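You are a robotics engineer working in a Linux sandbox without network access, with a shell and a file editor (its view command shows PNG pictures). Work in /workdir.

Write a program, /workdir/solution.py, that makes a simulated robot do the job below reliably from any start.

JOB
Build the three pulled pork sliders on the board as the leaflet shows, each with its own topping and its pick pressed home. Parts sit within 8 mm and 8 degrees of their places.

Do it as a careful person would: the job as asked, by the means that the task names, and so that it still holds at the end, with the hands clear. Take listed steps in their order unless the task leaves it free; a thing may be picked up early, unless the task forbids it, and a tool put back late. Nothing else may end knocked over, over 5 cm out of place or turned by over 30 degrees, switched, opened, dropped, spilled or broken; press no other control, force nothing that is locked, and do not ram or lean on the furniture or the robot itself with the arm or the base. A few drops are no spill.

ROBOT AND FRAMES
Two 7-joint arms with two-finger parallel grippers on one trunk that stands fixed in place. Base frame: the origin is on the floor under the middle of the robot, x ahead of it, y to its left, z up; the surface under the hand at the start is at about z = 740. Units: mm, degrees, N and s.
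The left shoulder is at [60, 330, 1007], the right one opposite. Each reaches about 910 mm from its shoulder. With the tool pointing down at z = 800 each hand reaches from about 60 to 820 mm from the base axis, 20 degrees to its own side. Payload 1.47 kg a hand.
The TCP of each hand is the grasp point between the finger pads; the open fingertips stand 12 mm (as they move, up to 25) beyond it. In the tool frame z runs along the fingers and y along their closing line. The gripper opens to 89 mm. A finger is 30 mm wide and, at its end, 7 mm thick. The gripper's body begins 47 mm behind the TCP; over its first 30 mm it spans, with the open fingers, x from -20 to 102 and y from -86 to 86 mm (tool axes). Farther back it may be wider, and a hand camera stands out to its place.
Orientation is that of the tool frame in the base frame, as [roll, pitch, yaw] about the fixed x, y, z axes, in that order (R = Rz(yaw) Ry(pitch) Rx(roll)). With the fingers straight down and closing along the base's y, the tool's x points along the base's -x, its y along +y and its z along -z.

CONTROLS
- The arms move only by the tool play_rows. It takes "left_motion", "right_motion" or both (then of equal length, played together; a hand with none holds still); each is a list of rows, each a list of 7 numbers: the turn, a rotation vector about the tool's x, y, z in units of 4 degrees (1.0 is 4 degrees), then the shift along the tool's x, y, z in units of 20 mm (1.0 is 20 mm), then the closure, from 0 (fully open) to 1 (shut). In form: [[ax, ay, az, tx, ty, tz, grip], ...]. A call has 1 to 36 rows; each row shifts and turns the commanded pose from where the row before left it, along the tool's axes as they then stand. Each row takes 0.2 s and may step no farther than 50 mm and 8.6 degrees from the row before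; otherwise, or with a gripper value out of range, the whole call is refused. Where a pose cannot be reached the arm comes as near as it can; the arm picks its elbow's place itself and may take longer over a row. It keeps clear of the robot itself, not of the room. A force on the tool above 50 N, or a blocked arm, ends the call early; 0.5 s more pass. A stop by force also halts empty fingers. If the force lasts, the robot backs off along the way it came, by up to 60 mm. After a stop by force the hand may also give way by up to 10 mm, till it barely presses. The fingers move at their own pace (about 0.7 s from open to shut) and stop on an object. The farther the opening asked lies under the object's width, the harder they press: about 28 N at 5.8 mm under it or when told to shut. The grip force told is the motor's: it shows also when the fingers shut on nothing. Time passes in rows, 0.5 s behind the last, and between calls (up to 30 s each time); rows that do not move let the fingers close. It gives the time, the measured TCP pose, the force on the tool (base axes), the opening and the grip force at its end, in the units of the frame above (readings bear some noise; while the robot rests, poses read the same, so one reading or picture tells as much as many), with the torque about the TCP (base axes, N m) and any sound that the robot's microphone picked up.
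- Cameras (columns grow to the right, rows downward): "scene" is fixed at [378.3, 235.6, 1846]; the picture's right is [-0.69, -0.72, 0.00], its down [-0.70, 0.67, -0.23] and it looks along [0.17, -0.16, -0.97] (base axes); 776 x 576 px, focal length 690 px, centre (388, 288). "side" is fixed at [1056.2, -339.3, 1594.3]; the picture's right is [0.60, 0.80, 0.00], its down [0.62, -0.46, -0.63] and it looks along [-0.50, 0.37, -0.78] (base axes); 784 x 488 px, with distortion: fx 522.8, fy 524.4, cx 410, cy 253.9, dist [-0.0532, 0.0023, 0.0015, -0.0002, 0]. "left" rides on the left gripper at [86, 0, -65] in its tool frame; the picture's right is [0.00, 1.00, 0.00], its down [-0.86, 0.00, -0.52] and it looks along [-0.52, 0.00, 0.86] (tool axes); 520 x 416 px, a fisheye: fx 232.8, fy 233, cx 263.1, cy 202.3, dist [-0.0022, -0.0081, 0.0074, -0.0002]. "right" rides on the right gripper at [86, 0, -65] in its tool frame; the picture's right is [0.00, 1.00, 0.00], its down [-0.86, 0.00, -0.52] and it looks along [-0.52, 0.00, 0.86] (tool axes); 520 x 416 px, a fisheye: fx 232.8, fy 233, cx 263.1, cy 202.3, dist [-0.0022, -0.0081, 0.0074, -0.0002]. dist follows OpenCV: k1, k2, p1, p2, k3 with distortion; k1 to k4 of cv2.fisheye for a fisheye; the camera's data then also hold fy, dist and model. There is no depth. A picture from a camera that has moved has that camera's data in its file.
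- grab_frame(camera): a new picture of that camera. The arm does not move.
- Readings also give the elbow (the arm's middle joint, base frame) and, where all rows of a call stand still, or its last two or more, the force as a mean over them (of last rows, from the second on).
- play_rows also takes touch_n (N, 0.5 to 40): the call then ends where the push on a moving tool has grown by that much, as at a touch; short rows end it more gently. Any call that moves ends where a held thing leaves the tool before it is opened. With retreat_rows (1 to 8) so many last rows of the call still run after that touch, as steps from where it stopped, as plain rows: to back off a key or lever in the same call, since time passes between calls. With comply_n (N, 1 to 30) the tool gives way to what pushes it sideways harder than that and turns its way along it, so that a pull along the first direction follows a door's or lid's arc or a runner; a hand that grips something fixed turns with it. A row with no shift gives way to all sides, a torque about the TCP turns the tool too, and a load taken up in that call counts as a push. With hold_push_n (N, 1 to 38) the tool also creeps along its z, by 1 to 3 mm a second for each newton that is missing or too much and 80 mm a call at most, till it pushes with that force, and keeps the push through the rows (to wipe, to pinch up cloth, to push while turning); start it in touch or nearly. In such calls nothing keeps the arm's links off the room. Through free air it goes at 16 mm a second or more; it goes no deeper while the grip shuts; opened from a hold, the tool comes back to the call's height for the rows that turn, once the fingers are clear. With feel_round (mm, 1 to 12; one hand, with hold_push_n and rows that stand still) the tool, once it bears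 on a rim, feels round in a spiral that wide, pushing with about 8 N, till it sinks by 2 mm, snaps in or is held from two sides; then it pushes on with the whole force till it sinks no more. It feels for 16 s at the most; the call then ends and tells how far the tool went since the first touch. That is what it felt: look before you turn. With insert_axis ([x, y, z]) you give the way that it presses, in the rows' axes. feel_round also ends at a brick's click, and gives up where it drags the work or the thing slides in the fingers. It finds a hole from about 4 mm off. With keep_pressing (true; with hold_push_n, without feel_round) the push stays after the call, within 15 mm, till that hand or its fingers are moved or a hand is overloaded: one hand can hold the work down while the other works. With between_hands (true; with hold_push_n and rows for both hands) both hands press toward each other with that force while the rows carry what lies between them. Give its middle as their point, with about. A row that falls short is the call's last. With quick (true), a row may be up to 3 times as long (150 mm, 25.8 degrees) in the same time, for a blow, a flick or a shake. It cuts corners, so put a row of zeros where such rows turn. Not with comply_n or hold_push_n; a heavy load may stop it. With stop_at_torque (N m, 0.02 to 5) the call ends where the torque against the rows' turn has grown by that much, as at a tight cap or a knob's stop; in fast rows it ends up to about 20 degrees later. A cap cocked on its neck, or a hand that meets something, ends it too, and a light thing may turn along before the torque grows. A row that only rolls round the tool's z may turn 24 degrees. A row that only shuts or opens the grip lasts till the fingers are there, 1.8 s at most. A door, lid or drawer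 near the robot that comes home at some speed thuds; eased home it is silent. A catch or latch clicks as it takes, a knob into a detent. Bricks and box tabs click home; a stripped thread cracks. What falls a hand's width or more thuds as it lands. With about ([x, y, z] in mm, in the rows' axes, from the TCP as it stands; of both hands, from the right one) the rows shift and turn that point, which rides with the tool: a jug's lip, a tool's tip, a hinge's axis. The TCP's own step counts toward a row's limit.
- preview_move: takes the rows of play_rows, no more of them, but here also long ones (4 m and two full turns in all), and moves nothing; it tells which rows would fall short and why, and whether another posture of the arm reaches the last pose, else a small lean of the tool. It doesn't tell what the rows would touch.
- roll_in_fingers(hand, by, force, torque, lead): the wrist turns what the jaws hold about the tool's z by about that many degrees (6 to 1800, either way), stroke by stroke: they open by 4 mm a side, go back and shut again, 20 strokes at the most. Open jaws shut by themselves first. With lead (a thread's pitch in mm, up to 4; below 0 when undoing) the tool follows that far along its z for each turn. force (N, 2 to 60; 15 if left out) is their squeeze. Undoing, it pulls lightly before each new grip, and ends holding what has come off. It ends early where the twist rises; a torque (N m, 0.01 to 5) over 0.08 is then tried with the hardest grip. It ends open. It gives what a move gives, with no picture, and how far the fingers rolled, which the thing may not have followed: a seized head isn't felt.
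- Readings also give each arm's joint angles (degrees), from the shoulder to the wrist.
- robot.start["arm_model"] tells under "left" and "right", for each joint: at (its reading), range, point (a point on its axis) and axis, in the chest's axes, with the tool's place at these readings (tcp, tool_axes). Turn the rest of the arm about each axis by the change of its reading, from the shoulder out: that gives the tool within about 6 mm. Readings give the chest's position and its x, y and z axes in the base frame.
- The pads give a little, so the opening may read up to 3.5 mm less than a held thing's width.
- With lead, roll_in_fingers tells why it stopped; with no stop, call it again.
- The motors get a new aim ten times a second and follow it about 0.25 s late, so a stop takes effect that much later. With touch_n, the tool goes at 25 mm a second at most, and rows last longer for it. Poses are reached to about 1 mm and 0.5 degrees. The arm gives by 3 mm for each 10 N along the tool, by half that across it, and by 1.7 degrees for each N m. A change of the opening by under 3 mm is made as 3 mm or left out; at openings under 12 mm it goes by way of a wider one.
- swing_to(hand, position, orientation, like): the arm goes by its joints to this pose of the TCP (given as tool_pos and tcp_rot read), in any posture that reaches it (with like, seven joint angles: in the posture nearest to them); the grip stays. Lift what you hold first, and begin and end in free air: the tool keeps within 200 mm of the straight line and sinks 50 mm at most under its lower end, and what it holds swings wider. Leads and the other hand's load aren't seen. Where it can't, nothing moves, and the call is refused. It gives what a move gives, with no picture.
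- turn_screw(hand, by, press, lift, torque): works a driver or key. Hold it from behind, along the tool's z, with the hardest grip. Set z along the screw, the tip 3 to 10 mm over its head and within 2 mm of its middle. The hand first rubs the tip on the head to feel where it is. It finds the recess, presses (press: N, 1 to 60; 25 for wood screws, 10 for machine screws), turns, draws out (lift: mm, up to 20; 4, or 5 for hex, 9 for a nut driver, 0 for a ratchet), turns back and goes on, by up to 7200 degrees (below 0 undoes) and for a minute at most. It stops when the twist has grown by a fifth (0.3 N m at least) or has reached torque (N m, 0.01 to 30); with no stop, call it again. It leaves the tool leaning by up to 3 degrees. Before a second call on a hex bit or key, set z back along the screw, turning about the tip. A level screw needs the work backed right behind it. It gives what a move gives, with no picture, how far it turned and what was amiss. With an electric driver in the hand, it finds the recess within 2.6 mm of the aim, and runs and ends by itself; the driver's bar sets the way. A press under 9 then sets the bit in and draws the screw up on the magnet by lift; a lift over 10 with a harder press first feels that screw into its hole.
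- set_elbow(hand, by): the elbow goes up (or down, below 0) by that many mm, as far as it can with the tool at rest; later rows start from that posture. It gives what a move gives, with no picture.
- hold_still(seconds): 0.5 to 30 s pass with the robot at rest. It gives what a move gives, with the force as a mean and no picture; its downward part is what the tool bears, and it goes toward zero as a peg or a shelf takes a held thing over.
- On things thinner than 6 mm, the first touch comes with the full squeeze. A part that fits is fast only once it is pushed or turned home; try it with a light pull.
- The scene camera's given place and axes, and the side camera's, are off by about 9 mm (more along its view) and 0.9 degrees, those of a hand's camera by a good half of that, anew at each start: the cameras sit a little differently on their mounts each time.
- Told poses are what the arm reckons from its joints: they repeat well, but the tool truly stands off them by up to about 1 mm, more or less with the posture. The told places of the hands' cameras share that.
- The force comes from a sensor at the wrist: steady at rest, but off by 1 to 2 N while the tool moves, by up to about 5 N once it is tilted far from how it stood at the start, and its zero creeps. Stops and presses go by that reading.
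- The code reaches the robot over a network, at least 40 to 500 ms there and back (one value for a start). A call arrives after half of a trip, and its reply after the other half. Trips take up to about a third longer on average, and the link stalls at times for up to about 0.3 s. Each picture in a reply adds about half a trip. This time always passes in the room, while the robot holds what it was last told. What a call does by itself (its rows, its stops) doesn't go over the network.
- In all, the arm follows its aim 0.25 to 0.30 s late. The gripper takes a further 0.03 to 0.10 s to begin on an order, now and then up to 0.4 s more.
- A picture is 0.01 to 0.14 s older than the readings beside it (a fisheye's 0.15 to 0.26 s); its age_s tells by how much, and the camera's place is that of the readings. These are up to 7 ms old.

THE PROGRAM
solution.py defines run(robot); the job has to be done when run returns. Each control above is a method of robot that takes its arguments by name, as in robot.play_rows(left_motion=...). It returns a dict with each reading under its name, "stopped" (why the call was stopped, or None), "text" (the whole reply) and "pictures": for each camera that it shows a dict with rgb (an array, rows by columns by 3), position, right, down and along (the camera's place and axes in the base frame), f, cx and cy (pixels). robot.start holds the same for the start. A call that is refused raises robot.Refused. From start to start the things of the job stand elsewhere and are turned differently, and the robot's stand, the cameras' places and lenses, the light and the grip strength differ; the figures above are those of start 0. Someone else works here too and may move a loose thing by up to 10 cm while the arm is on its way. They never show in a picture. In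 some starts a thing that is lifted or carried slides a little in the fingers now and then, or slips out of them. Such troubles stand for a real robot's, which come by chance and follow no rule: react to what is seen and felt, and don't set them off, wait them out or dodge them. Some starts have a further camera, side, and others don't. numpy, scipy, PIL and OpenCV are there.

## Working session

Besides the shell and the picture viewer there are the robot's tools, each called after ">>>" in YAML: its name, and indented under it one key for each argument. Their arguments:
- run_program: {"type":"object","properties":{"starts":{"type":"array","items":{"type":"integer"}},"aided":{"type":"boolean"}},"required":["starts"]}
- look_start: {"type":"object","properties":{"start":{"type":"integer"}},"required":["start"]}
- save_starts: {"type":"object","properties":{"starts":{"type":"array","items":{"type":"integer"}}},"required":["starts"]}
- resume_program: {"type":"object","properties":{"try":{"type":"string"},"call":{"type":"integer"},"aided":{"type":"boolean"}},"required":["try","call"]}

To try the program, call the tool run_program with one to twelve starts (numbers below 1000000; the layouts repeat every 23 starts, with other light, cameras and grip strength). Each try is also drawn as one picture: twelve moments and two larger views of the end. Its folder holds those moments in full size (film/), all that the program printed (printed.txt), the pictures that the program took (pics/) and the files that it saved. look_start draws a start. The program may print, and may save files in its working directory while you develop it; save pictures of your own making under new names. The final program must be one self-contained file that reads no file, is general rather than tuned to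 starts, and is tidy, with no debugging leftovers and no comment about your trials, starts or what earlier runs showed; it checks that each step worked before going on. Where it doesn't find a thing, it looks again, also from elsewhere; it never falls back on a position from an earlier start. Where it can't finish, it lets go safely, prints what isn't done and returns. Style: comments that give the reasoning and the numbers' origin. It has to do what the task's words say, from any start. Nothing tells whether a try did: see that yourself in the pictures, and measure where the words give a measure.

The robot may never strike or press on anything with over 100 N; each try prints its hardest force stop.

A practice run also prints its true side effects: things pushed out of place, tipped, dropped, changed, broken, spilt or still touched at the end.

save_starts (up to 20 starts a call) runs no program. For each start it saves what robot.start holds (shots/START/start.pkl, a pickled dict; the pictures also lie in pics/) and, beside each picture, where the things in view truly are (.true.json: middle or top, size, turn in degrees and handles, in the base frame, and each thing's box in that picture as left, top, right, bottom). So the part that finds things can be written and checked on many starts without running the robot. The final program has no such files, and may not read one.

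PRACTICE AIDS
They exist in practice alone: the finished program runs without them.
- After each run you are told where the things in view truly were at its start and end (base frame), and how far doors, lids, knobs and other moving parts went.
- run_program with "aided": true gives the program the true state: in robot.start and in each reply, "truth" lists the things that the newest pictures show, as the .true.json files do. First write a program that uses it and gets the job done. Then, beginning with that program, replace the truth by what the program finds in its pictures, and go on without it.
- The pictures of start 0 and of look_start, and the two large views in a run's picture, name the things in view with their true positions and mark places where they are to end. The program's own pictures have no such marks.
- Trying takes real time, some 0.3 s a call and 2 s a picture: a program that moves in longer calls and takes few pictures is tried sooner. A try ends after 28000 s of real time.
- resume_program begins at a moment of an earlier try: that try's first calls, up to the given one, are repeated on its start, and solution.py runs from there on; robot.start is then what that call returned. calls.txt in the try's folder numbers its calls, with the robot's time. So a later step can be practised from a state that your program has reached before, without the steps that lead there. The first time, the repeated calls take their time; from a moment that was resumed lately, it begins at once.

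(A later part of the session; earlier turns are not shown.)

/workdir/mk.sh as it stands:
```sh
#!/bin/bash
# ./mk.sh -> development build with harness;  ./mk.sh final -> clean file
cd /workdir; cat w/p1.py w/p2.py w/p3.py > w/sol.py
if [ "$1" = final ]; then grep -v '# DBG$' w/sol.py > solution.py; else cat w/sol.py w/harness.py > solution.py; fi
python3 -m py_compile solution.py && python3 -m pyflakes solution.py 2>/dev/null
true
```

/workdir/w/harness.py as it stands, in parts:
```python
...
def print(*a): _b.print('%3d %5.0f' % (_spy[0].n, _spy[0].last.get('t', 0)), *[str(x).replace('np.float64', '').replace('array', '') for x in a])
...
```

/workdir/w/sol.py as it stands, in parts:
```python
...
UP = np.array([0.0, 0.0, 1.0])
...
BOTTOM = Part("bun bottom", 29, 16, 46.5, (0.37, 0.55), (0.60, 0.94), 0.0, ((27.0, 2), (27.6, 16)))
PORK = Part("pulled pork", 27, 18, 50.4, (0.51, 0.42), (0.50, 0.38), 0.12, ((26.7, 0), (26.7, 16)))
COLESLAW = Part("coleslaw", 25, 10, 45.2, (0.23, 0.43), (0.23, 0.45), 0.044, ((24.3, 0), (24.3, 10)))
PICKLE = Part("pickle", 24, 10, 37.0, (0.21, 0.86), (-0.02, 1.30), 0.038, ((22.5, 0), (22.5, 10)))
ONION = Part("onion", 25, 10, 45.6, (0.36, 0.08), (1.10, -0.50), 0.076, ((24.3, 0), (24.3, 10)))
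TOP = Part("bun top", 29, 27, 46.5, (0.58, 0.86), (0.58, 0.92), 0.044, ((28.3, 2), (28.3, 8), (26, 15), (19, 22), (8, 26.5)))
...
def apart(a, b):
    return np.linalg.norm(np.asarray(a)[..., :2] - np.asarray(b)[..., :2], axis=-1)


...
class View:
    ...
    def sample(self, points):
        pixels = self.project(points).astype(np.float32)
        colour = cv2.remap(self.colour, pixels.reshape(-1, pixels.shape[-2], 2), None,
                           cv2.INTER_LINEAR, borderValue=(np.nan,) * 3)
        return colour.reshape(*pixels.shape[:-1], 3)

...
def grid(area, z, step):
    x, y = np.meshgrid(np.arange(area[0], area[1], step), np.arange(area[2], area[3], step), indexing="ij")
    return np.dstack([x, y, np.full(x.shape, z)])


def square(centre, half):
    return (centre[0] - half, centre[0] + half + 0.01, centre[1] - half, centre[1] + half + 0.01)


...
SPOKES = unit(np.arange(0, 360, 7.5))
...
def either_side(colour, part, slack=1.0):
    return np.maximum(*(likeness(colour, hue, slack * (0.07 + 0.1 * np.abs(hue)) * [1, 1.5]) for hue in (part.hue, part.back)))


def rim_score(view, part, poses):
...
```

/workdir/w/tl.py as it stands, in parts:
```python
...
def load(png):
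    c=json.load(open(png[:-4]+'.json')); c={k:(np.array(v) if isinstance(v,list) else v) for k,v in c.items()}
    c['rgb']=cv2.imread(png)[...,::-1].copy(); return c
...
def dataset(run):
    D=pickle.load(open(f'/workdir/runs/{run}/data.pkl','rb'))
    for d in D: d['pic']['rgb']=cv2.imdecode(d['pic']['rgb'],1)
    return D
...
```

```bash
cd /workdir && cat w/p3.py
```

```text
# ---------------------------------------------------------------- the job

Load = namedtuple("Load", "part held source heading")


class Job:
    def __init__(self, robot):
        self.robot = robot
        self.hands = [Hand(robot, "left"), Hand(robot, "right")]
        self.board = None
        self.stacks = [[], [], []]
        self.loose = []
        self.strays = {}
        self.blocked = []

    def site(self, index, layers=None):
        level = BOARD_Z + sum(part.height for part in self.stacks[index][:layers] if part not in PICKS)
        return at_height(ring_centres(self.board)[index], level)

    def take_hand(self, *points):
        hand = min(self.hands, key=lambda hand: (hand.strain(np.array(points)), apart(points[0], hand.shoulder)))
        self.clear_for(hand)
        return hand

    def clear_for(self, hand):
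        for other in self.hands:
            if other is not hand:
                other.park()

    def surveys(self):
        self.clear_for(None)
        yield View(self.robot.grab_frame(camera="scene")["pictures"]["scene"])
        for x, y in ((540, 0), (560, -260), (560, 300), (700, 0), (660, -450), (660, 500), (420, 80), (480, -520), (480, 560)):
            point = np.array([x, y, TABLE_Z])
            yield self.take_hand(point).look_down(point, 990)

    # -- board

    def track_board(self, view):
        board = fit_board(view, self.board)
        if board is None:
            board = spot_board(view)
            board = None if board is None else fit_board(view, board)
        if board is None:
            raise Trouble("the board is not seen")
        board[2] = self.board[2] + (board[2] - self.board[2] + 90) % 180 - 90
        self.board = board
        return board

    def find_board(self):
        for view in self.surveys():
            board = spot_board(view)
            if board is None:
                continue
            self.board = board - [0, 0, 180]
            if not self.loose:
                self.note(view, PARTS, WORK_AREA)
            try:
                for hand in self.hands[::-1]:
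                    self.calibrate_hand(hand)
                return
            except Trouble as trouble:
                print("looking again:", trouble)
        raise Trouble("the board was not found")

    def calibrate_hand(self, hand):
        self.clear_for(hand)
        hand.mount = None
        views, boards = [], []
        self.track_board(hand.look_down(at_height(self.board, BOARD_Z), 960, 20))
        for ring, turn, tilt, distance in ((0, 0, TILT, 200), (2, 0, TILT, 200), (1, 0, 50, 230), (1, -40, TILT, 250), (1, 40, TILT, 250)):
            point = ring_centres(self.board)[ring]
            heading = hand.azimuth(point) + turn
            camera = point - distance * tool_axes(heading, tilt - TILT)[:, 2] - 20 * unit(heading)
            target = camera - tool_axes(heading, tilt) @ CAMERA_IN_TOOL
            if hand.swing(target, heading, tilt) if turn else hand.move(target, heading, tilt):
                view = hand.look()
                board = fit_board(view, self.board)
                if board is not None:
                    views.append(view)
                    boards.append(board)
        if len(views) < 4:
            raise Trouble("too few views of the board")
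        hand.mount, self.board = calibrate(views, boards)
        hand.rise(980)
        hand.swing(at_height(hand.position, 980), hand.azimuth(hand.position))

    def look_at_site(self, hand, index):
        for z in (TRAVEL_Z, TRAVEL_Z, 990, 990):
            aim = self.site(index)
            view = hand.look_down(aim, z, 10)
            try:
                self.track_board(view)
            except Trouble:
                continue
            if apart(aim, self.site(index)) < 25:
                return view
        raise Trouble("the board is not seen")

    def see_layer(self, view, index, layer, reach):
        part = self.stacks[index][layer]
        if part in PICKS:
            bun = self.see_layer(view, index, layer - 1, reach)
            return bun and measure(view, part, bun.foot + (TOP.height - PICK_DEPTH) * UP, 4)
        return measure(view, part, self.site(index, layer), reach)

    def inspect(self, hand, index):
        view = self.look_at_site(hand, index)
        stack = self.stacks[index]
        sound = len(stack)
        for layer in reversed(range(len(stack))):
            fix = self.see_layer(view, index, layer, 10)
            if fix:
                print("  inspect", index, stack[layer].name, (fix.foot - self.site(index))[:2].round(1), "swell %.1f support %.2f" % fix[1:])  # DBG
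                askew = apart(fix.foot, self.site(index)) > ALLOWED and layer < len(LAYERS)
                sound = layer if askew else layer + 1
                break
        else:
            if likeness(view.sample(self.site(index, 0) + 15 * SPOKES), WOOD, (0.12, 0.2)).mean() > 0.4:
                sound = 0
        if sound < len(stack):
            astray = stack[sound:]
            self.strays.update((part, self.site(index)) for part in astray)
            del stack[sound:]
            raise Trouble("the %s of slider %d is not in its place" % (astray[0].name, index + 1))

    # -- loose parts

    def note(self, view, parts, area, levels=(TRAY_Z,)):
        for part in parts:
            built = [self.site(i) for i in range(3) if part in self.stacks[i]]
            for level in levels:
                for foot in spot(view, part, area, level + (PICK_REST_Z - TRAY_Z) * (part in PICKS)):
                    seen_at = foot + eye_level(part) * UP
                    if all(apart(view.onto(seen_at, z), site) > 25 for site in built for z in (BOARD_Z + 16, site[2], site[2] + 35)):
                        self.forget(part, foot)
                        self.loose.append((part, foot))

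    def forget(self, part, foot):
        self.loose = [(kind, other) for kind, other in self.loose if kind is not part or apart(other, foot) > 40]

    def take_nearest(self, part, point, within=np.inf):
        feet = [foot for kind, foot in self.loose if kind is part and apart(foot, point) < within]
        if not feet:
            return None
        foot = min(feet, key=lambda foot: apart(foot, point))
        self.forget(part, foot)
        return foot

    def candidates(self, part, near):
        if part in self.strays:
            guess = self.strays[part] if part in PICKS else self.recover(part)
            del self.strays[part]
            if guess is not None:
                yield guess
        views = self.surveys()
        for _ in range(12):
            while (foot := self.take_nearest(part, near)) is None:
                view = next(views, None)
                if view is None:
                    return
                self.note(view, [part], WORK_AREA, LEVELS[1::-1])
            yield foot

    def obstacles(self, but=None):
        things = [(*foot[:2], part.radius, foot[2] + part.height) for part, foot in self.loose]
        things += [(*foot[:2], 28, HOLDER_Z) for part, foot in self.loose if part in PICKS]
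        for index, stack in enumerate(self.stacks):
            site = self.site(index)
            if stack and (but is None or apart(site, but) > 30):
                things.append((*site[:2], BOTTOM.radius, site[2]))
                if stack[-1] in PICKS:
                    things.append((*site[:2], 9, site[2] + stack[-1].height - PICK_DEPTH))
        return np.array(things).reshape(-1, 4)

    def grasp_pose(self, part, foot, heading, tilt=TILT):
        corner = foot + (39 if part in PICKS else 1.5) * UP - (4 if part in PICKS else (45 - tilt) / 5) * unit(heading)
        return corner - tool_axes(heading, tilt) @ [-15, 0, fingertip(max(part.squeeze, 14))]

    def opening(self, part):
        return 2 * part.radius + (20 if part in PICKS else 14)

    def merit(self, hand, part, foot, turn):
        things = self.obstacles(foot)
        heading = hand.azimuth(foot) + turn
        points = self.grasp_pose(part, foot, heading) + underside(self.opening(part)) @ tool_axes(heading).T
        room = np.maximum(apart(points[:, None], things) - things[:, 2], points[:, None, 2] - things[:, 3])
        tried = sum(apart(foot, place) < 20 and abs(heading - other) < 20 for place, other in self.blocked)
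        return room.min(initial=6) - abs(turn) / 30 - 8 * tried

    def choose_heading(self, hand, part, foot):
        return hand.azimuth(foot) + max(range(-75, 76, 15), key=lambda turn: self.merit(hand, part, foot, turn))

    def settle(self, view, part, foot):
        level = self.ground(view, part, foot)
        return at_height(foot, level) if abs(foot[2] - level) < 7 else foot

    def hover(self, hand, part, foot, heading):
        hand.asked_gap = self.opening(part)
        target = self.grasp_pose(part, foot, heading) + (32 if part in PICKS else part.height + 22) * UP
        shape = underside(hand.asked_gap) @ tool_axes(heading).T
        target[2] = max(target[2], clear_height(target, shape, self.obstacles(foot)))
        hand.travel(at_height(target, TRAVEL_Z), heading)
        if not hand.move(target):
            raise Trouble("the hand does not get over the " + part.name)
        return hand.look()

    def ground(self, view, part, foot):
        for index in range(3):
            if apart(foot, self.site(index)) < BOTTOM.radius:
                return self.site(index)[2] - PICK_DEPTH * (part in PICKS)
        if (np.abs(unit(self.board[2] + np.array([0, 90])) @ (foot - at_height(self.board, 0))) < BOARD_HALF).all():
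            return BOARD_Z
        if part in PICKS:
            return PICK_REST_Z
        around = view.sample(at_height(foot, TABLE_Z) + (part.radius + 8) * SPOKES)
        return TABLE_Z if likeness(around, (0, 0)).mean() > 0.4 else TRAY_Z

    def sight(self, hand, part, guess):
        for _ in range(3):
            above = hand.look_down(guess, short=20)
            self.note(above, PARTS, square(guess, 170))
            foot = self.take_nearest(part, guess, 30)
            if foot is None:
                self.note(above, [part], square(guess, 170), LEVELS[:0:-1])
                foot = self.take_nearest(part, guess, 150)
            if foot is None:
                return None
            moved, guess = apart(foot, guess) > 30, foot
            if moved:
                continue
            fix = measure(above, part, foot, 3)
            if fix and part not in PICKS and abs(fix.swell) > 1:
                rim = foot + eye_level(part) * UP
                foot = foot + (above.position - rim) * fix.swell / (part.radius + fix.swell)
            heading = self.choose_heading(hand, part, foot)
            close = self.hover(hand, part, foot, heading)
            fix = measure(close, part, foot, max(4, part.radius // 4))
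            if fix is None:
                continue
            point, miss = triangulate(part, [(above, foot), (close, fix.foot)])
            level = self.settle(above, part, point)[2]
            print("  found", part.name, point.round(1), "on", level, "miss %.1f swell %.1f support %.2f" % (miss, fix.swell, fix.support))  # DBG
            if miss < 2.5 and point[2] > TABLE_Z - 10:
                rim = eye_level(part) * UP
                return close.onto(fix.foot + rim, level + rim[2]) - rim, heading
        return None

    def fetch(self, part, site):
        for guess in self.candidates(part, site):
            hand = self.take_hand(guess, site)
            hand.asked_gap = self.opening(part)
            sighting = self.sight(hand, part, guess)
            if sighting:
                self.grasp(hand, part, *sighting)
                return hand
        self.strays[part] = site
        raise Trouble("no %s is found" % part.name)

    def grasp(self, hand, part, foot, heading, tilt=TILT, narrowing=0):
        if not hand.move(self.grasp_pose(part, foot, heading, tilt), heading, tilt, step=4, touch_n=4):
            self.give_up_grasp(part, foot, heading, "met something beside")
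        for _ in range(3):
            hand.set_gap(part.squeeze - narrowing)
            rigid = hand.gap > 17 if part in PICKS else hand.grip_force > 7
            if hand.holds() and not rigid:
                break
            print("  settling", hand.gap, hand.grip_force)  # DBG
        print("  grip", hand.gap, hand.grip_force, hand.force)  # DBG
        if rigid or not hand.holds():
            self.give_up_grasp(part, foot, heading, "got no clean hold of")
        hand.load = Load(part, hand.axes.T @ (foot - hand.position), foot, heading)

    def give_up_grasp(self, part, foot, heading, why):
        self.blocked.append((foot, heading))
        self.strays[part] = foot
        raise Trouble("the fingers %s the %s" % (why, part.name))

    def check_load(self, hand, arrived=True):
        if not hand.holds():
            raise Trouble("the %s slipped out of the fingers" % hand.load.part.name)
        if not arrived:
            raise Trouble("the %s did not get to its place" % hand.load.part.name)

    def carry(self, hand, foot, heading, tilt=TILT, hang=0):
        part, held = hand.load[:2]
        things = self.obstacles()
        shape = np.vstack([underside(hand.gap), held + (part.radius * SPOKES[::4] - hang * UP) @ hand.axes])
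        target = foot - tool_axes(heading, tilt) @ held
        floor = (HOLDER_Z if part in PICKS else BOARD_Z) + 7 + hang - (hand.axes @ held)[2]
        poses = [(hand.position, hand.axes)] + hand.route(at_height(target, hand.position[2]), heading, tilt, 25)
        heights = [max(floor, clear_height(position, shape @ axes.T, things)) for position, axes in poses]
        heights[-1] = max(heights[-1], target[2])
        heights = maximum_filter1d(heights, 3)
        self.check_load(hand, hand.follow([(at_height(position, z), axes) for (position, axes), z in zip(poses, heights)]))

    def present(self, hand, index):
        part = hand.load.part
        for checked in (False, True):
            heading = self.choose_heading(hand, part, self.site(index) - PICK_DEPTH * (part in PICKS) * UP)
            self.carry(hand, self.site(index) + 12 * UP - (35 if part in PICKS else 62) * unit(heading), heading)
            view = hand.look()
            board = fit_board(view, self.board)
            if board is not None:
                self.board = board
                below = self.see_layer(view, index, -1, 8) if self.stacks[index] else None
                print("  below", below and ((below.foot - self.site(index))[:2].round(1), round(below.swell, 1), round(below.support, 2)))  # DBG
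                if not self.stacks[index] or below and apart(below.foot, self.site(index)) < ALLOWED + 1:
                    break
            if not checked:
                print("  site in doubt", board)  # DBG
                self.inspect(hand, index)
                self.check_load(hand)
        return view

    def lower(self, hand, foot):
        target = foot - hand.axes @ hand.load.held
        self.check_load(hand, hand.move(at_height(target, hand.position[2]), step=25))
        self.check_load(hand, hand.move(target + 10 * UP, step=15))
        hand.move(target + 1.5 * UP, step=2, touch_n=4)
        self.release(hand)

    def release(self, hand):
        hand.set_gap(self.opening(hand.load.part) - 2)
        hand.load = None

    def free_spot(self, hand, stray):
        view = hand.look_down(hand.shoulder + 420 * unit(0) + TABLE_Z * UP, 990)
        things = self.obstacles()
        own = 36 * (stray[2] == TABLE_Z)
        offsets = grid((-150, 151, -60, 61), 0, 10)

        def clutter(spot):
            points = spot + offsets[..., :2] @ unit(hand.azimuth(spot) + np.array([0, 90]))
            covered = (likeness(view.sample(points), (0, 0), (0.12, 0.18)) < 0.3) & (apart(points, stray) > own)
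            crowded = (apart(points[..., None, :], things) < things[:, 2] + 30).any(-1)
            return (covered * np.where(np.abs(offsets[..., 0]) < 65, 10, 1) + 10 * crowded).sum() + apart(spot, stray) / 10
        spots = [hand.shoulder + reach * unit(azimuth) + TABLE_Z * UP
                 for reach in (410, 440, 470, 500, 530) for azimuth in range(-56, 57, 4)]
        print("  free spot", min(spots, key=clutter).round(), min(map(clutter, spots)))  # DBG
        return min(spots, key=clutter)

    def tip(self, hand, centre, spot, tilt, lean):
        part, held = hand.load.part, (centre - hand.position) @ hand.axes
        self.check_load(hand, hand.move(hand.position + 30 * UP, step=15))
        self.carry(hand, spot + 55 * UP, hand.azimuth(spot), hand.tilt, 20)
        target = spot - tool_axes(hand.heading, tilt) @ held
        self.check_load(hand, hand.move(target + 55 * UP, tilt=tilt))
        hand.move(target + (centre_height(part, lean) - 0.5) * UP, step=4, touch_n=3)

    def turn_over(self, hand, part, foot, heading):
        spot = self.free_spot(hand, foot)
        self.hover(hand, part, foot, heading)
        self.grasp(hand, part, foot, heading)
        self.carry(hand, spot + 15 * UP, hand.azimuth(spot))
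        self.lower(hand, spot)
        self.grasp(hand, part, spot, hand.heading, 60)
        self.tip(hand, spot + part.height / 2 * UP, spot, -30, 90)
        hand.follow([(hand.position + run * unit(hand.heading) - press * UP, hand.axes)
                     for run, press in np.linspace((0, 2), (28, 4), 8)])
        self.release(hand)
        return spot + 35 * unit(hand.heading)

    def lay_flat(self, part, centre, axis):
        downhill = np.degrees(np.arctan2(axis[1], axis[0]))
        options = []
        for hand in self.hands:
            for skew in (0, -15, 15, -30, 30, -45, 45):
                turn = (downhill + skew - hand.azimuth(centre) + 90) % 180 - 90
                closing = unit(hand.azimuth(centre) + turn + 90)
                slant = closing @ axis
                sag = part.radius * abs(normalised(closing - slant * axis)[2])
                foot = centre - (sag + part.height / 2 + 1) * UP
                narrowing = max(2 * part.radius - 2 * centre_height(part, np.degrees(np.arccos(slant))), 0)
                merit = self.merit(hand, part, foot, turn) - abs(skew) / 6 - max(abs(turn) - 70, 0) / 2 - hand.strain(foot, 700) / 10
                options.append((merit, hand, foot, hand.azimuth(foot) + turn, narrowing))
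        _, hand, foot, heading, narrowing = max(options, key=lambda option: option[0])
        lean = np.degrees(np.arctan2(-axis @ unit(heading), axis[2]))
        lean += 180 * (lean < -70)
        tilt = np.clip(TILT - lean, -20, 60)
        self.clear_for(hand)
        spot = self.free_spot(hand, foot)
        self.hover(hand, part, foot, heading)
        self.grasp(hand, part, foot, heading, narrowing=narrowing)
        print("  laying flat", hand.side, "turn %.0f skew %.0f lean %.0f merit %.1f" % (heading - hand.azimuth(foot), (heading - downhill + 90) % 180 - 90, lean, _))  # DBG
        self.tip(hand, centre, spot, tilt, lean + tilt - TILT)
        self.release(hand)
        return spot

    def find_tumbled(self, part, guess):
        taken = [foot + part.height / 2 * UP for kind, foot in self.loose if kind is part]
        taken += [self.site(index, stack.index(part)) + part.height / 2 * UP for index, stack in enumerate(self.stacks) if part in stack]
        for view in chain([self.take_hand(guess).look_down(guess, short=20)], self.surveys()):
            area = WORK_AREA if view.position[2] > 1500 else square(view.position, 220)
            found = spot_tumbled(view, part, area, taken)
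            if found and found[2] > 0.4:
                hand = self.take_hand(found[0])
                aside = 70 * unit(hand.azimuth(found[0]) + 90)
                views = [hand.look_down(found[0] + k * aside, short=short) for k, short in ((-1, 0), (0, 90), (1, 0))]
                centre, axis, score = fit_tumbled(views, part, found[0])
                print("  tumbled", centre, "lean %.0f towards %.0f score %.2f" % (np.degrees(np.arccos(axis[2])), np.degrees(np.arctan2(axis[1], axis[0])), score))  # DBG
                if score > 0.4:
                    return hand, views[-1], centre, axis
        return None

    def recover(self, part):
        for _ in range(4):
            found = self.find_tumbled(part, self.strays[part])
            if found is None:
                return None
            hand, view, centre, axis = found
            if axis[2] < np.cos(np.radians(22)):
                self.strays[part] = self.lay_flat(part, centre, axis)
            else:
                foot = self.settle(view, part, centre - part.height / 2 * UP)
                heading = self.choose_heading(hand, part, foot)
                if face_up(self.hover(hand, part, foot, heading), part, foot):
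                    return foot
                self.strays[part] = self.turn_over(hand, part, foot, heading)
        raise Trouble("the %s does not come to lie face up" % part.name)

    def seat(self, part, index):
        hand = self.fetch(part, self.site(index))
        view = self.present(hand, index)
        reckoned = hand.position + hand.axes @ hand.load.held
        fix = measure(view, part, reckoned, 9)
        print("  held", fix and ((fix.foot - reckoned) @ tool_axes(hand.heading, 0), round(fix.swell, 1), round(fix.support, 2)), hand.gap, hand.grip_force)  # DBG
        if fix and fix.support > 0.7 and apart(fix.foot, reckoned) > 3:
            hand.load = hand.load._replace(held=hand.axes.T @ (fix.foot - hand.position))
        self.lower(hand, self.site(index))
        self.stacks[index].append(part)
        self.inspect(hand, index)

    def pin(self, part, index):
        hand = self.fetch(part, self.site(index))
        self.check_load(hand, hand.move(hand.position + 26 * UP, step=6))
        view = self.present(hand, index)
        bun = self.see_layer(view, index, -1, 8)
        hole = bun and find_hole(view, bun.foot)
        if hole is None:
            raise Trouble("the bun's hole is not seen")
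        held, heading = hand.load.held * [1, 0, 1], hand.heading
        for ahead, aside in ((0, 0), (3, 0), (-3, 0), (0, 3), (0, -3), (6, 0), (-6, 0)):
            target = hole + ahead * unit(heading) + aside * unit(heading + 90) - hand.axes @ held
            self.check_load(hand, hand.move(at_height(target, hand.position[2]), step=20))
            hand.move(target + 8 * UP, step=10)
            hand.move(target - 8 * UP, step=1, touch_n=2.5)
            print("  poke", hole.round(1), ahead, aside, (target - hand.position).round(1), hand.force)  # DBG
            if target[2] - hand.position[2] > 6:
                break
            hand.move(hand.position + 6 * UP)
        else:
            raise Trouble("the %s does not find the hole" % part.name)
        hand.heard, rest = "", hand.force[2]
        hand.move(target - (PICK_DEPTH - 3) * UP, step=2, touch_n=4)
        while not hand.heard and hand.force[2] - rest < 16 and target[2] - hand.position[2] < PICK_DEPTH + 10:
            depth = hand.position[2]
            hand.play([*hand.steps([(at_height(target, depth - 1.5), hand.axes)]), STILL])
            if hand.position[2] > depth - 0.1 and hand.force[2] - rest < 2:
                break
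        print("  pressed", hand.heard, hand.force, rest, (target - hand.position).round(1))  # DBG
        home = bool(hand.heard)
        self.release(hand)
        if not home:
            self.strays[part] = hole
            raise Trouble("the %s did not snap home" % part.name)
        self.stacks[index].append(part)
        self.inspect(hand, index)

    def put_back(self, hand):
        part, _, source, heading = hand.load
        self.strays[part] = source
        try:
            self.carry(hand, source + 30 * UP, heading)
            self.lower(hand, source)
        except Trouble:
            if hand.holds():
                hand.move(hand.position - 200 * UP, step=4, touch_n=3)

    def let_go(self):
        for hand in self.hands:
            if hand.load and hand.holds():
                self.put_back(hand)
            if hand.load:
                self.strays[hand.load.part] = hand.position + hand.axes @ hand.load.held
                self.release(hand)
            if not hand.parked:
                if hand.asked_gap < hand.gap + 5 and hand.position[2] < TRAVEL_Z - 10:
                    hand.set_gap(min(hand.gap + 14, FULL_GAP))
                hand.rise(TRAVEL_Z)

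    def missing(self):
        order = np.argsort(-ring_centres(self.board)[:, 0]) if self.board is not None else range(3)
        return [(parts[index], index) for layer, parts in enumerate(LAYERS + [PICKS])
                for index in order if len(self.stacks[index]) <= layer]

    def inspect_all(self):
        for index in range(3):
            self.inspect(self.take_hand(self.site(index)), index)

    def prepare(self):
        for hand in self.hands:
            heading = 25 * hand.outward
            hand.swing(hand.shoulder + 480 * unit(heading) + 1000 * UP, heading)
        self.find_board()

    def build(self):
        self.prepare()
        setbacks = []
        while True:
            step = next(iter(self.missing()), None)
            try:
                if step is None:
                    return self.inspect_all()
                (self.pin if step[0] in PICKS else self.seat)(*step)
            except Trouble as trouble:
                print("Setback:", trouble)
                self.let_go()
                setbacks.append(step)
                if setbacks.count(step) >= 5:
                    raise


def run(robot):
    job = Job(robot)
    try:
        job.build()
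    except Trouble as trouble:
        print("Stopped because %s." % trouble)
        print("Not done:", ", ".join("%s on slider %d" % (part.name, index + 1) for part, index in job.missing()))
    job.clear_for(None)
```

```bash
cd /workdir && ls runs/ | tail -30; cat w/harness.py; cat w/show.py; cat w/tl.py; cat w/x4.py; cat w/res.py; cat ev.sh
```

```text
015_start13
015_start14
015_start15
015_start16
015_start17
015_start18
015_start19
015_start20
015_start7
015_start8
016_start11
017_start12
018_start12
019_start13
020_start12
020_start13
020_start15
020_start3
020_start7
020_start8
021_start7
022_start12
023_start12
024_start12
025_start12
026_start12
027_start12
028_start17
029_start17
030_start17


# ---- development harness
import pickle as _pickle, builtins as _b, traceback as _tb
_run = run
class _Spy:
    def __init__(s, r):
        s.r = r; s.start = r.start; s.Refused = r.Refused; s.data = []; s.last = r.start; s.n = 0; s.known = [dict(t) for t in r.start.get('truth', [])]
    def __getattr__(s, name):
        def call(**k):
            s.n += 1
            try: rep = getattr(s.r, name)(**k)
            except s.Refused as e: print('   !! refused', name, str(e)[:200]); raise
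            if name == 'grab_frame':
                (cam, p), = rep['pictures'].items(); p = dict(p); p['rgb'] = cv2.imencode('.png', p['rgb'])[1]
                import sys; f = sys._getframe(1); tag = []
                while f and len(tag) < 4: tag.append(f.f_code.co_name); f = f.f_back
                h = [h for h in _job[0].hands if h.side == cam]
                s.data.append(dict(tag=tag, n=s.n, cam=cam, pic=p, truth=rep.get('truth', []), mount=h[0].mount if h else None, board=_job[0].board, stacks=[[q.name for q in st] for st in _job[0].stacks],
                                   state=dict(position=h[0].position, axes=h[0].axes, gap=h[0].gap, force=h[0].grip_force) if h else None))
                for t in rep.get('truth', []):
                    same = [k for k in s.known if k['name'] == t['name']]
                    d = [np.linalg.norm(np.subtract(k['centre'], t['centre'])) for k in same]
                    if not d or min(d) > 2.5:
                        inhand = h and h[0].holds() and np.linalg.norm(t['centre'] - h[0].position) < 60
                        if d: print('   ~', 'held' if inhand else 'AT', t['name'], t['centre'], 'tilt', t['tilt'], 'pic', len(s.data) - 1)
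                        if not inhand: s.known.append(t)
            elif name != 'preview_move':
                s.last = rep
                for l in rep['text'].split('\n'):
                    if (':' not in l[:22] or l.startswith('heard')) and 'allow' not in l: print('   >>', l[:75], *[(rep[h + '_finger_gap'], rep[h + '_finger_force'], rep[h + '_tool_pos']) for h in ('left', 'right') if h + '_motion' in k and 'stopped' in l])
            return rep
        return call
_job = []; _spy = []
_init = Job.__init__
def _init2(self, robot): _job.append(self); _init(self, robot)
Job.__init__ = _init2
def print(*a): _b.print('%3d %5.0f' % (_spy[0].n, _spy[0].last.get('t', 0)), *[str(x).replace('np.float64', '').replace('array', '') for x in a])
def run(robot):
    np.set_printoptions(precision=1, suppress=True, linewidth=200)
    _spy.append(_Spy(robot))
    try: _run(_spy[0])
    finally:
        _pickle.dump(_spy[0].data, open('data.pkl', 'wb'))
        print('mounts', [None if h.mount is None else [round(float(x), 2) for x in h.mount] for h in _job[0].hands])
        _b.print(' ' * 4000 + '.')
import sys; sys.path.insert(0,'/workdir/w')
from tl import *
D=dataset(sys.argv[1]); idx=[int(a) for a in sys.argv[2:]]
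for i in idx: print(i,D[i]['tag'],D[i]['n'])
sheet([D[i]['pic']['rgb'] for i in idx],min(len(idx),3 if len(idx)>4 else 2))
import json,glob,pickle,numpy as np,cv2
np.set_printoptions(precision=1,suppress=True,linewidth=200)
def load(png):
    c=json.load(open(png[:-4]+'.json')); c={k:(np.array(v) if isinstance(v,list) else v) for k,v in c.items()}
    c['rgb']=cv2.imread(png)[...,::-1].copy(); return c
def things(s):
    th={}
    for f in glob.glob(f'/workdir/shots/{s}/pics/*.true.json'):
        for t in json.load(open(f))['things']: th[(t['name'],tuple(t['centre']))]=t
    return list(th.values())
def project(c,P):
    d=np.asarray(P,float)-c['position']; x,y,z=d@c['right'],d@c['down'],d@c['along']
    if c.get('model')=='fisheye':
        r=np.hypot(x,y)+1e-9; th=np.arctan2(r,z); k=c['dist']; t2=th*th
        s=th*(1+t2*(k[0]+t2*(k[1]+t2*(k[2]+t2*k[3]))))/r
    else: s=1/z
    return np.stack([c['cx']+c['f']*x*s,c['cy']+c.get('fy',c['f'])*y*s],-1)
def rect(c,centre,z,half=(160,160),res=1.,yaw=0):
    a=np.arange(-half[0],half[0],res); b=np.arange(-half[1],half[1],res)
    A,B=np.meshgrid(a,-b); t=np.radians(yaw)
    P=np.stack([centre[0]+A*np.cos(t)-B*np.sin(t),centre[1]+A*np.sin(t)+B*np.cos(t),A*0+z],-1)
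    return cv2.remap(c['rgb'],project(c,P).astype(np.float32),None,cv2.INTER_CUBIC)
def dataset(run):
    D=pickle.load(open(f'/workdir/runs/{run}/data.pkl','rb'))
    for d in D: d['pic']['rgb']=cv2.imdecode(d['pic']['rgb'],1)
    return D
def sheet(ims,cols,out='/workdir/w/a.png',sc=1):
    ims=[cv2.resize(i,None,fx=sc,fy=sc,interpolation=cv2.INTER_AREA if sc<1 else cv2.INTER_CUBIC) for i in ims]
    H=max(i.shape[0] for i in ims);W=max(i.shape[1] for i in ims)
    ims=[cv2.copyMakeBorder(i,0,H-i.shape[0],0,W-i.shape[1],0) for i in ims]
    while len(ims)%cols: ims.append(ims[0]*0)
    cv2.imwrite(out,np.vstack([np.hstack(ims[i:i+cols]) for i in range(0,len(ims),cols)])[...,::-1])
def _truth(self, hand, part, spot_):
    hand.look_down(spot_, short=20)
    ts = sorted([t for t in _spy[0].data[-1]['truth'] if (part.name in t['name'])], key=lambda t: apart(t['centre'], spot_) + 100 * (abs(t['centre'][2] - 783) < 1 and t['tilt'] < 3))
    print('TRUTH', [(t['centre'], t['tilt']) for t in ts[:1]])
    return ts[0]

def _drop(self, part, along, across, z, tilt, flip=False):
    where = at_height(self.board, z) + along * unit(self.board[2]) + across * unit(self.board[2] + 90)
    hand = self.fetch(part, where)
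    if flip:
        _, _, foot, heading = hand.load; self.release(hand)
        t = _truth(self, hand, part, self.turn_over(hand, part, foot, heading))
        if t['tilt'] < 170: print('FLIP INCOMPLETE'); self.strays[part] = np.array(t['centre']); return
        foot = np.array(t['centre']) - part.height / 2 * UP; heading = hand.azimuth(foot)
        self.hover(hand, part, foot, heading); self.grasp(hand, part, foot, heading)
    self.carry(hand, where + 20 * UP, hand.azimuth(where))
    centre = hand.load.held + part.height / 2 * UP @ hand.axes
    if apart(where, hand.shoulder) > 560: tilt = max(tilt, 5 if apart(where, hand.shoulder) < 680 else 30)
    hand.move(where + 20 * UP - tool_axes(hand.heading, tilt) @ centre, tilt=tilt)
    hand.move(hand.position - 20 * UP, touch_n=2)
    self.release(hand); hand.move(hand.position + 20 * UP)
    _truth(self, hand, part, where)
    self.strays[part] = where
    for _ in range(3):
        try:
            foot = self.recover(part); break
        except Trouble as t:
            print('Setback', t); self.let_go(); foot = None
    print('RECOVERED', foot)
    if foot is not None:
        _truth(self, self.take_hand(foot), part, foot)
        del self.strays[part]; self.loose.append((part, foot))

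def _extra(self):
    for case in CASES:
        print('CASE', case[0].name, case[1:])
        try: _drop(self, *case)
        except Trouble as t: print('CASE FAILED', t); self.let_go()
    raise Trouble('end')
# usage: res.py RUN CALL [extra.py]  -> solution.py that resumes with the job's state
import sys,pickle,base64,subprocess,numpy as np,os
run,call=sys.argv[1],int(sys.argv[2]); subprocess.run(['/workdir/mk.sh'])
D=pickle.load(open(f'/workdir/runs/{run}/data.pkl','rb')); past=[d for d in D if d['n']<=call]
S=pickle.load(open(f"/workdir/shots/{run.split('start')[1]}/start.pkl",'rb'))
known={}
st=dict(board=past[-1]['board'].tolist(),stacks=past[-1]['stacks'],mounts=[[d['mount'] for d in D if d['cam']==c and d['mount'] is not None][-1].tolist() for c in ('left','right')],model=S['arm_model'],chest=S['chest position'],call=call)
open('/workdir/solution.py','a').write(f'''
import base64 as _64
_st = _pickle.loads(_64.b64decode({base64.b64encode(pickle.dumps(st))!r}))
def _extra(self): pass
def _prepare(self):
    self.robot.start = dict(self.robot.start, arm_model=_st['model']); self.robot.start['chest position'] = _st['chest']; _spy[0].n = _st['call']
    self.board = np.array(_st['board']); self.stacks = [[next(p for p in PARTS if p.name == n) for n in s] for s in _st['stacks']]
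    for h, m in zip(self.hands, _st['mounts']):
        h.mount = np.array(m); h.asked_gap = h.gap - (1.5 if h.holds() else 0); h.parked = h.position[2] > 970
    self.note(View(self.robot.grab_frame(camera="scene")["pictures"]["scene"]), PARTS, WORK_AREA)
    _extra(self)
Job.prepare = _prepare
'''+(open(sys.argv[3]).read() if len(sys.argv)>3 else ''))
#!/bin/bash
for d in runs/$1_*; do echo "== $d"; grep -v 'heard: snap' $d/printed.txt | grep -E '>>|!!|Setback|again|Stopped|Not done|doubt|Error|tilt ([3-9]|[1-9][0-9]+) ' | cut -c1-150 | head -${2:-14}; done
```

```bash
cd /workdir && cat runs/030_start17/printed.txt | cut -c1-200 | tail -80; ls runs/030_start17/pics | tail -80 | grep png | tr '\n' ' '
```

```text
288   461    >> stopped in row 13 (right hand): the force on the tool changed by as much as (39.6, 4.6, [365.7, 122.7, 768.0])
292   466    ~ AT bun bottom [483.0, 13.0, 766.0] tilt 0 pic 36
292   466    ~ AT bun bottom [521.0, 98.0, 766.0] tilt 0 pic 36
292   466    ~ AT pulled pork portion [522.0, 99.0, 783.0] tilt 0 pic 36
292   466    ~ AT pickle slice [358.0, 110.0, 745.0] tilt 180 pic 36
292   466    ~ AT pulled pork portion [482.0, 12.0, 783.0] tilt 0 pic 36
298   471   tumbled [357.8 110.5 743.8] lean 2 towards 56 score 0.55
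304   481   free spot [356. 109. 740.] 3.1837275943553696
309   491   grip 40.0 4.9 [-0.7  1.2  2.9]
316   501   grip 40.0 5.2 [-0.9  1.4  0.7]
320   510    >> stopped in row 9 (right hand): the force on the tool changed by as much as  (40.0, 4.4, [368.9, 126.8, 774.7])
323   515    >> right hand out of reach, approached as far as the arm can: row 4 (row 4: th
323   515   short [ -1.1  -1.5 -24.2] 0.2 [ 52.5  69.1  18.9  21.3 -15.8 120.4   3.6]
326   519    ~ AT pickle slice [383.0, 146.0, 745.0] tilt 0 pic 43
332   524   tumbled [383.8 146.3 747.2] lean 10 towards 67 score 0.53
335   528 RECOVERED [383.8 146.3 740. ]
338   531 TRUTH [([383.0, 146.0, 745.0], 0)]
338   531 CASE onion (-44, -70, 790, 60, 1)
343   537   found onion [ 545.  -128.9  746.1] on 744.0 miss 0.4 swell -0.3 support 1.00
345   541   grip 47.6 4.1 [-0.9  0.8  0.7]
349   546   free spot [ 496. -391.  740.] 26.68690231072481
354   555   grip 47.6 4.3 [-1.1  1.1  0.8]
361   566   grip 48.0 5.0 [-0.7  1.4  0.9]
365   576    >> stopped in row 9 (right hand): the force on the tool changed by as much as  (47.2, 3.5, [517.1, -395.1, 777.3])
370   584    ~ AT onion slice [529.0, -397.0, 745.0] tilt 180 pic 53
370   584 TRUTH [([529.0, -397.0, 745.0], 180)]
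375   590   grip 48.0 3.9 [-1.   0.8  0.6]
383   606    ~ AT onion slice [435.0, 194.0, 745.0] tilt 180 pic 55
383   606 TRUTH [([435.0, 194.0, 745.0], 180)]
412   661   tumbled [433.5 193.4 754.4] lean 29 towards 33 score 0.46
415   667   free spot [ 466. -387.  740.] 59.13307316612793
420   677   settling 45.6 0.1
421   678   settling 45.6 0.1
422   680   settling 45.6 0.0
422   680   grip 45.6 0.0 [-0.8  0.9  0.1]
422   680 Setback the fingers got no clean hold of the onion
433   698   tumbled [433.3 193.8 755.4] lean 32 towards 38 score 0.45
438   706   free spot [ 496. -391.  740.] 60.83466505934886
443   716   grip 46.4 0.9 [-0.4  0.9  1.9]
443   716   laying flat right turn -1 skew 15 lean -31 merit 3.5
444   717 Setback the onion slipped out of the fingers
456   738   tumbled [431.8 194.8 754.5] lean 29 towards 24 score 0.45
460   743   free spot [484. 595. 740.] 40.355098132287466
465   751   grip 46.4 2.4 [0.4 0.4 1.4]
465   751   laying flat left turn 29 skew -15 lean -28 merit 2.5
466   752    >> stopped in row 3 (left hand): the held thing left the tool; the commanded p (45.2, 0.0, [430.8, 194.8, 804.3])
466   752 Setback the onion slipped out of the fingers
469   756 RECOVERED None
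469   756 CASE coleslaw (-44, 8, 815, 60)
474   762   found coleslaw [ 380.9 -148.2  742.5] on 740.0 miss 0.5 swell -0.4 support 1.00
476   766   grip 47.6 3.9 [-0.4  0.7  0. ]
477   768    >> stopped in row 5 (left hand): the held thing left the tool; the commanded p (45.2, 0.0, [434.7, -87.0, 800.0])
477   768 CASE FAILED the coleslaw slipped out of the fingers
480   772 CASE pickle (0, -66, 810, 0, 1)
483   781    ~ AT coleslaw portion [402.0, -130.0, 745.0] tilt 0 pic 84
486   784   found pickle [382.9 146.1 741.3] on 740.0 miss 0.6 swell -1.0 support 1.00
488   789   grip 39.6 4.2 [-1.2  1.   1.1]
492   796   free spot [323.  60. 740.] 36.49914723987453
497   806   grip 39.6 4.4 [-1.1  0.8  0.1]
504   816   grip 39.6 4.3 [-1.3  1.3  0.1]
508   825    >> stopped in row 9 (right hand): the force on the tool changed by as much as  (39.6, 4.5, [335.3, 77.1, 778.0])
513   833    ~ AT pickle slice [343.0, 91.0, 745.0] tilt 180 pic 88
513   833 TRUTH [([343.0, 91.0, 745.0], 180)]
518   842   grip 40.0 5.3 [-1.3  0.4  2.3]
526   852    ~ AT pickle slice [403.0, 143.0, 745.0] tilt 0 pic 90
526   852 TRUTH [([403.0, 143.0, 745.0], 0)]
535   867   tumbled [403.5 143.8 746.2] lean 8 towards 20 score 0.60
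540   874 RECOVERED [403.5 143.8 740. ]
543   877 TRUTH [([403.0, 143.0, 745.0], 0)]
543   877 CASE onion (44, 10, 815, 30)
551   885   tumbled [432.4 195.5 754.6] lean 29 towards 29 score 0.44
556   893   free spot [ 496. -391.  740.] 60.01449460964492
561   903   grip 47.6 3.4 [-0.8  0.4  2.2]
561   903   laying flat right turn 4 skew 30 lean -26 merit 0.9
562   904    >> stopped in row 3 (right hand): the held thing left the tool; the commanded  (45.2, 0.0, [430.1, 194.4, 802.7])
562   904 CASE FAILED the onion slipped out of the fingers
565   908 Stopped because end.
565   908 Not done: coleslaw on slider 1, pickle on slider 2, onion on slider 3, bun top on slider 1, bun top on slider 2, bun top on slider 3, yellow pick on slider 1, green pick on slider 2, purple 
566   914 mounts [[1.5, -5.21, -15.11, 0.07, -0.01, 0.75], [-5.65, 4.38, 1.98, -0.73, -0.16, 0.24]]
                                                                                                                                                                                                        
451_left.png 454_left.png 456_left.png 458_left.png 460_left.png 463_right.png 466_right.png 476_left.png 478_left.png 480_left.png 482_left.png 487_right.png 490_right.png 500_left.png 502_left.png 504_left.png 506_left.png 510_left.png 513_left.png 521_left.png 524_left.png 534_right.png 537_right.png 543_right.png 546_right.png 565_right.png 568_right.png 578_right.png 582_left.png 584_left.png 586_left.png 588_left.png 593_left.png 596_left.png 598_left.png 600_left.png 602_left.png 604_left.png 609_right.png 613_right.png 
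```

```bash
cd /workdir && python3 -c "
import sys; sys.path.insert(0,'w')
from tl import *
D=dataset('030_start17')
for i,d in enumerate(D):
    if 380<=d['n']<=470: print(i,d['n'],d['cam'],d['tag'][:3])
"; python3 w/show.py 030_start17 55 56 66 67 68 69
```

```text
55 383 right ['look', 'look_down', '_truth']
56 386 left ['look', 'look_down', 'find_tumbled']
57 388 scene ['surveys', 'find_tumbled', 'recover']
58 390 left ['look', 'look_down', 'surveys']
59 393 right ['look', 'look_down', 'surveys']
60 396 left ['look', 'look_down', 'surveys']
61 398 left ['look', 'look_down', 'surveys']
62 401 right ['look', 'look_down', 'surveys']
63 404 left ['look', 'look_down', 'surveys']
64 406 left ['look', 'look_down', 'surveys']
65 408 left ['look', 'look_down', 'find_tumbled']
66 410 left ['look', 'look_down', 'find_tumbled']
67 412 left ['look', 'look_down', 'find_tumbled']
68 415 right ['look', 'look_down', 'free_spot']
69 418 right ['look', 'hover', 'lay_flat']
70 427 left ['look', 'look_down', 'find_tumbled']
71 429 left ['look', 'look_down', 'find_tumbled']
72 431 left ['look', 'look_down', 'find_tumbled']
73 433 left ['look', 'look_down', 'find_tumbled']
74 438 right ['look', 'look_down', 'free_spot']
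75 441 right ['look', 'hover', 'lay_flat']
76 450 left ['look', 'look_down', 'find_tumbled']
77 452 left ['look', 'look_down', 'find_tumbled']
78 454 left ['look', 'look_down', 'find_tumbled']
79 456 left ['look', 'look_down', 'find_tumbled']
80 460 left ['look', 'look_down', 'free_spot']
81 463 left ['look', 'hover', 'lay_flat']
55 ['look', 'look_down', '_truth', '_drop'] 383
56 ['look', 'look_down', 'find_tumbled', 'recover'] 386
66 ['look', 'look_down', 'find_tumbled', 'recover'] 410
67 ['look', 'look_down', 'find_tumbled', 'recover'] 412
68 ['look', 'look_down', 'free_spot', 'lay_flat'] 415
69 ['look', 'hover', 'lay_flat', 'recover'] 418
```

View /workdir/w/a.png

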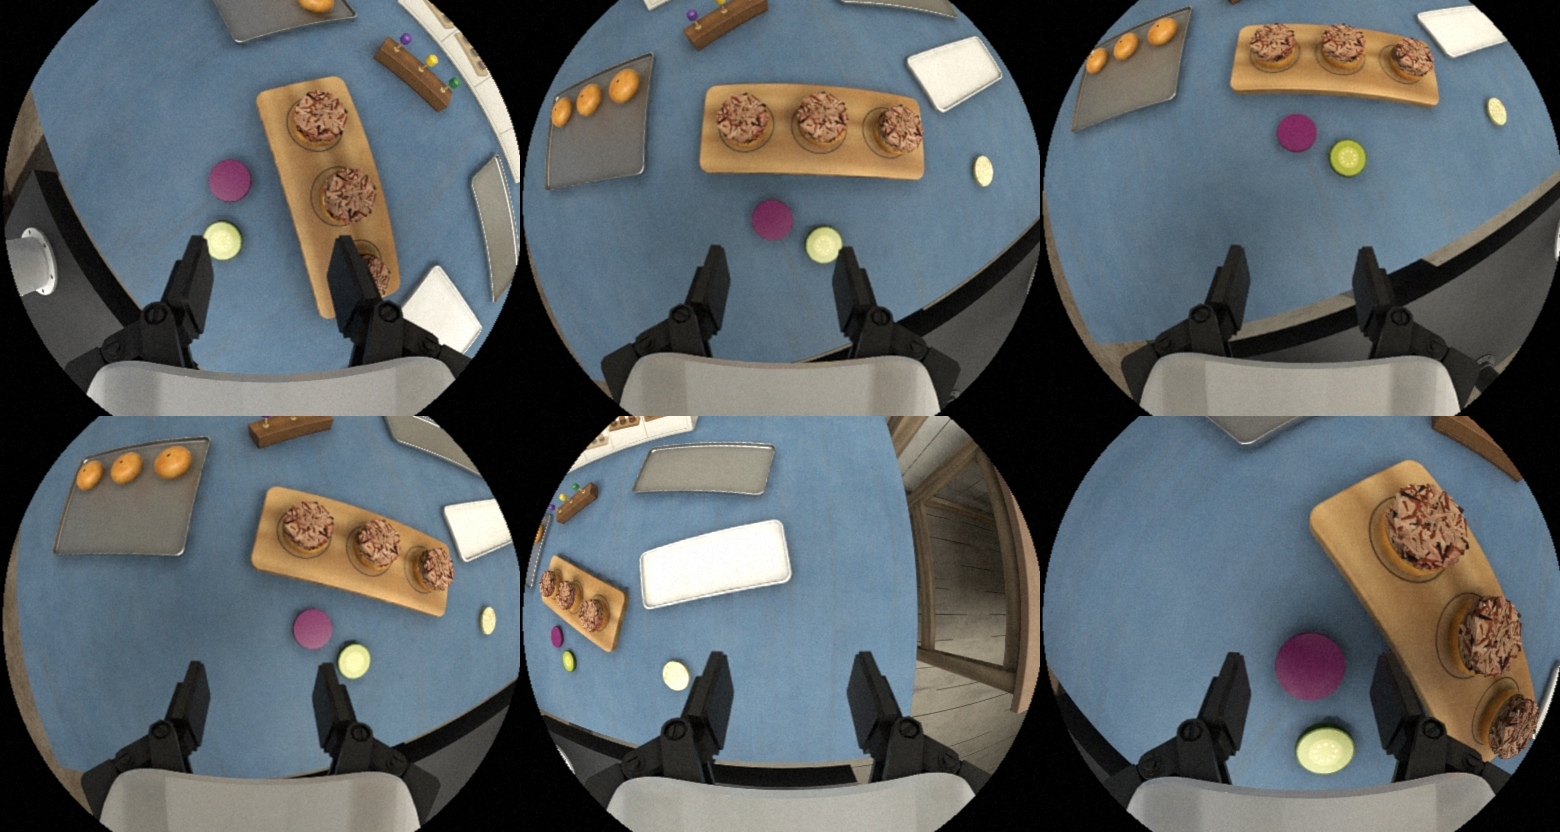

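```bash
cd /workdir && ./mk.sh && cat > w/t13.py <<'E'
import sys; sys.path.insert(0,'/workdir/w')
from tl import *
from sol import *
np.set_printoptions(precision=2)
D=dataset('030_start17')
for i in (53,55,56,65,66,67,69,71,72,73):
    d=D[i]; v=View(d['pic'],d['mount'])
    c=np.array([435,194,750.]) if i>53 else np.array([529,-397,750.])
    out=[]
    for r in (10,21,27):
        s=v.sample(c+r*SPOKES); out.append(np.median(s,0))
    print(i,*out, rim_score(v,ONION,np.r_[c-[0,0,5],UP][None]), either_side(out[0],ONION))
E
python3 w/t13.py; cat w/t12.py
```

```text
53 [-0.39  1.1  -0.51] [-0.4   1.06 -0.48] [-0.24  0.07 -0.02] [0.74] 0.9978148744393444
55 [-0.17  0.86 -0.29] [-0.17  0.81 -0.26] [-0.21  0.07 -0.01] [0.12] 0.2129662189784729
56 [-0.32  0.93 -0.36] [-0.3   0.85 -0.3 ] [-0.28  0.09 -0.02] [0.27] 0.46303172187891956
65 [-0.48  1.06 -0.48] [-0.48  1.01 -0.45] [-0.34  0.08 -0.02] [0.52] 0.9704174786094047
66 [-0.34  1.14 -0.53] [-0.34  1.08 -0.49] [-0.18  0.09 -0.02] [0.6] 0.9543936752292986
67 [ 0.04  0.72 -0.18] [ 0.01  0.71 -0.17] [-0.09  0.09 -0.01] [0.05] 0.02189869202403066
69 [-0.64  1.08 -0.5 ] [-0.62  0.94 -0.36] [-0.43  0.03  0.  ] [0.46] 0.993175020331271
71 [-0.5   1.08 -0.5 ] [-0.51  1.04 -0.46] [-0.35  0.09 -0.01] [0.6] 0.9961721041809244
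72 [-0.34  1.16 -0.55] [-0.35  1.09 -0.5 ] [-0.16  0.08 -0.02] [0.59] 0.9106202700590607
73 [ 0.02  0.72 -0.17] [ 0.01  0.71 -0.18] [-0.06  0.1  -0.02] [0.06] 0.0194207634881018
import sys; sys.path.insert(0,'/workdir/w')
from tl import *
from sol import *
import time
for run,i,n in (('012_start3',48,PICKLE),('015_start13',48,PICKLE),('015_start7',42,COLESLAW),('020_start7',42,COLESLAW),('020_start7',43,COLESLAW),('020_start7',39,COLESLAW),('015_start13',64,PORK),('015_start13',70,PORK),('025_start12',5,PORK),('026_start12',4,PORK),('023_start12',17,ONION),('020_start15',39,COLESLAW),('024_start12',20,BOTTOM),('024_start12',11,TOP)):
    d=dataset(run)[i]; v=View(d['pic'],d['mount']); ts=sorted([t for t in d['truth'] if n.name in t['name']],key=lambda t:-t['tilt'])
    t0=time.time(); f=spot_tumbled(v,n,square(v.position,200),[np.array(t['centre']) for t in ts[1:]])
    print(run,i,n.name,ts[0]['centre'],ts[0]['tilt'],'|',f and (f[0]-ts[0]['centre'],round(np.degrees(np.arccos(f[1][2]))),round(f[2],2)),'%.1fs'%(time.time()-t0),end='')
    f=spot_tumbled(v,n,square(v.position,200),[np.array(t['centre']) for t in ts]); print('  decoy',f and (f[0].round(),round(f[2],2)))
```

```bash
cd /workdir && cat > w/t14.py <<'E'
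import sys,glob,os; sys.path.insert(0,'/workdir/w')
from tl import *
from sol import *
np.set_printoptions(precision=3)
from collections import defaultdict
S=defaultdict(list)
for r in sorted(glob.glob('/workdir/runs/0[1-3]*/data.pkl')):
    run=r.split('/')[-2]
    if int(run[:3])<12: continue
    D=pickle.load(open(r,'rb'))
    for i,d in enumerate(D):
        if d['cam']=='scene' or d.get('mount') is None or 'hover' not in d['tag']: continue
        v=None
        for t in d['truth']:
            part=next((p for p in (BOTTOM,PORK,COLESLAW,PICKLE,ONION,TOP) if p.name in t['name']),None)
            if part is None or 5<t['tilt']<175: continue
            if apart(t['centre'],d['pic']['position'])>55 or t['centre'][2]>760 and part not in (): continue
            if v is None:
                d['pic']['rgb']=cv2.imdecode(d['pic']['rgb'],1); v=View(d['pic'],d['mount'])
            foot=np.array(t['centre'])-part.height/2*UP
            points = grid(square(foot, 30), foot[2] + part.height, 0.5)
            colour, core = np.nan_to_num(v.sample(points)), apart(points, foot) < 0.7 * part.radius
            hue=colour[core].mean(0)[1:]
            g=[(cv2.GaussianBlur(colour[..., k], (0, 0), 1.2) - cv2.GaussianBlur(colour[..., k], (0, 0), 4))[core].std() for k in (0,2)]
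            S[part.name,t['tilt']>90].append((*hue,*g))
for k in sorted(S):
    a=np.array(S[k]); print(k,len(a),'min',a.min(0),'med',np.median(a,0),'max',a.max(0))
E
python3 w/t14.py
```

```text
('coleslaw', False) 10 min [0.239 0.439 0.038 0.031] med [0.242 0.443 0.041 0.035] max [0.244 0.455 0.043 0.037]
('coleslaw', True) 14 min [0.228 0.471 0.014 0.014] med [0.231 0.479 0.015 0.015] max [0.233 0.495 0.017 0.015]
('onion', False) 6 min [0.366 0.072 0.068 0.016] med [0.376 0.074 0.08  0.023] max [0.378 0.08  0.081 0.024]
('onion', True) 8 min [ 0.96  -0.535  0.011  0.012] med [ 1.061 -0.474  0.015  0.017] max [ 1.143 -0.384  0.019  0.02 ]
('pickle', False) 7 min [0.201 0.901 0.036 0.038] med [0.206 0.916 0.038 0.041] max [0.212 0.927 0.04  0.044]
('pickle', True) 3 min [-0.019  1.247  0.026  0.028] med [-0.018  1.29   0.027  0.03 ] max [-0.015  1.298  0.027  0.031]
```

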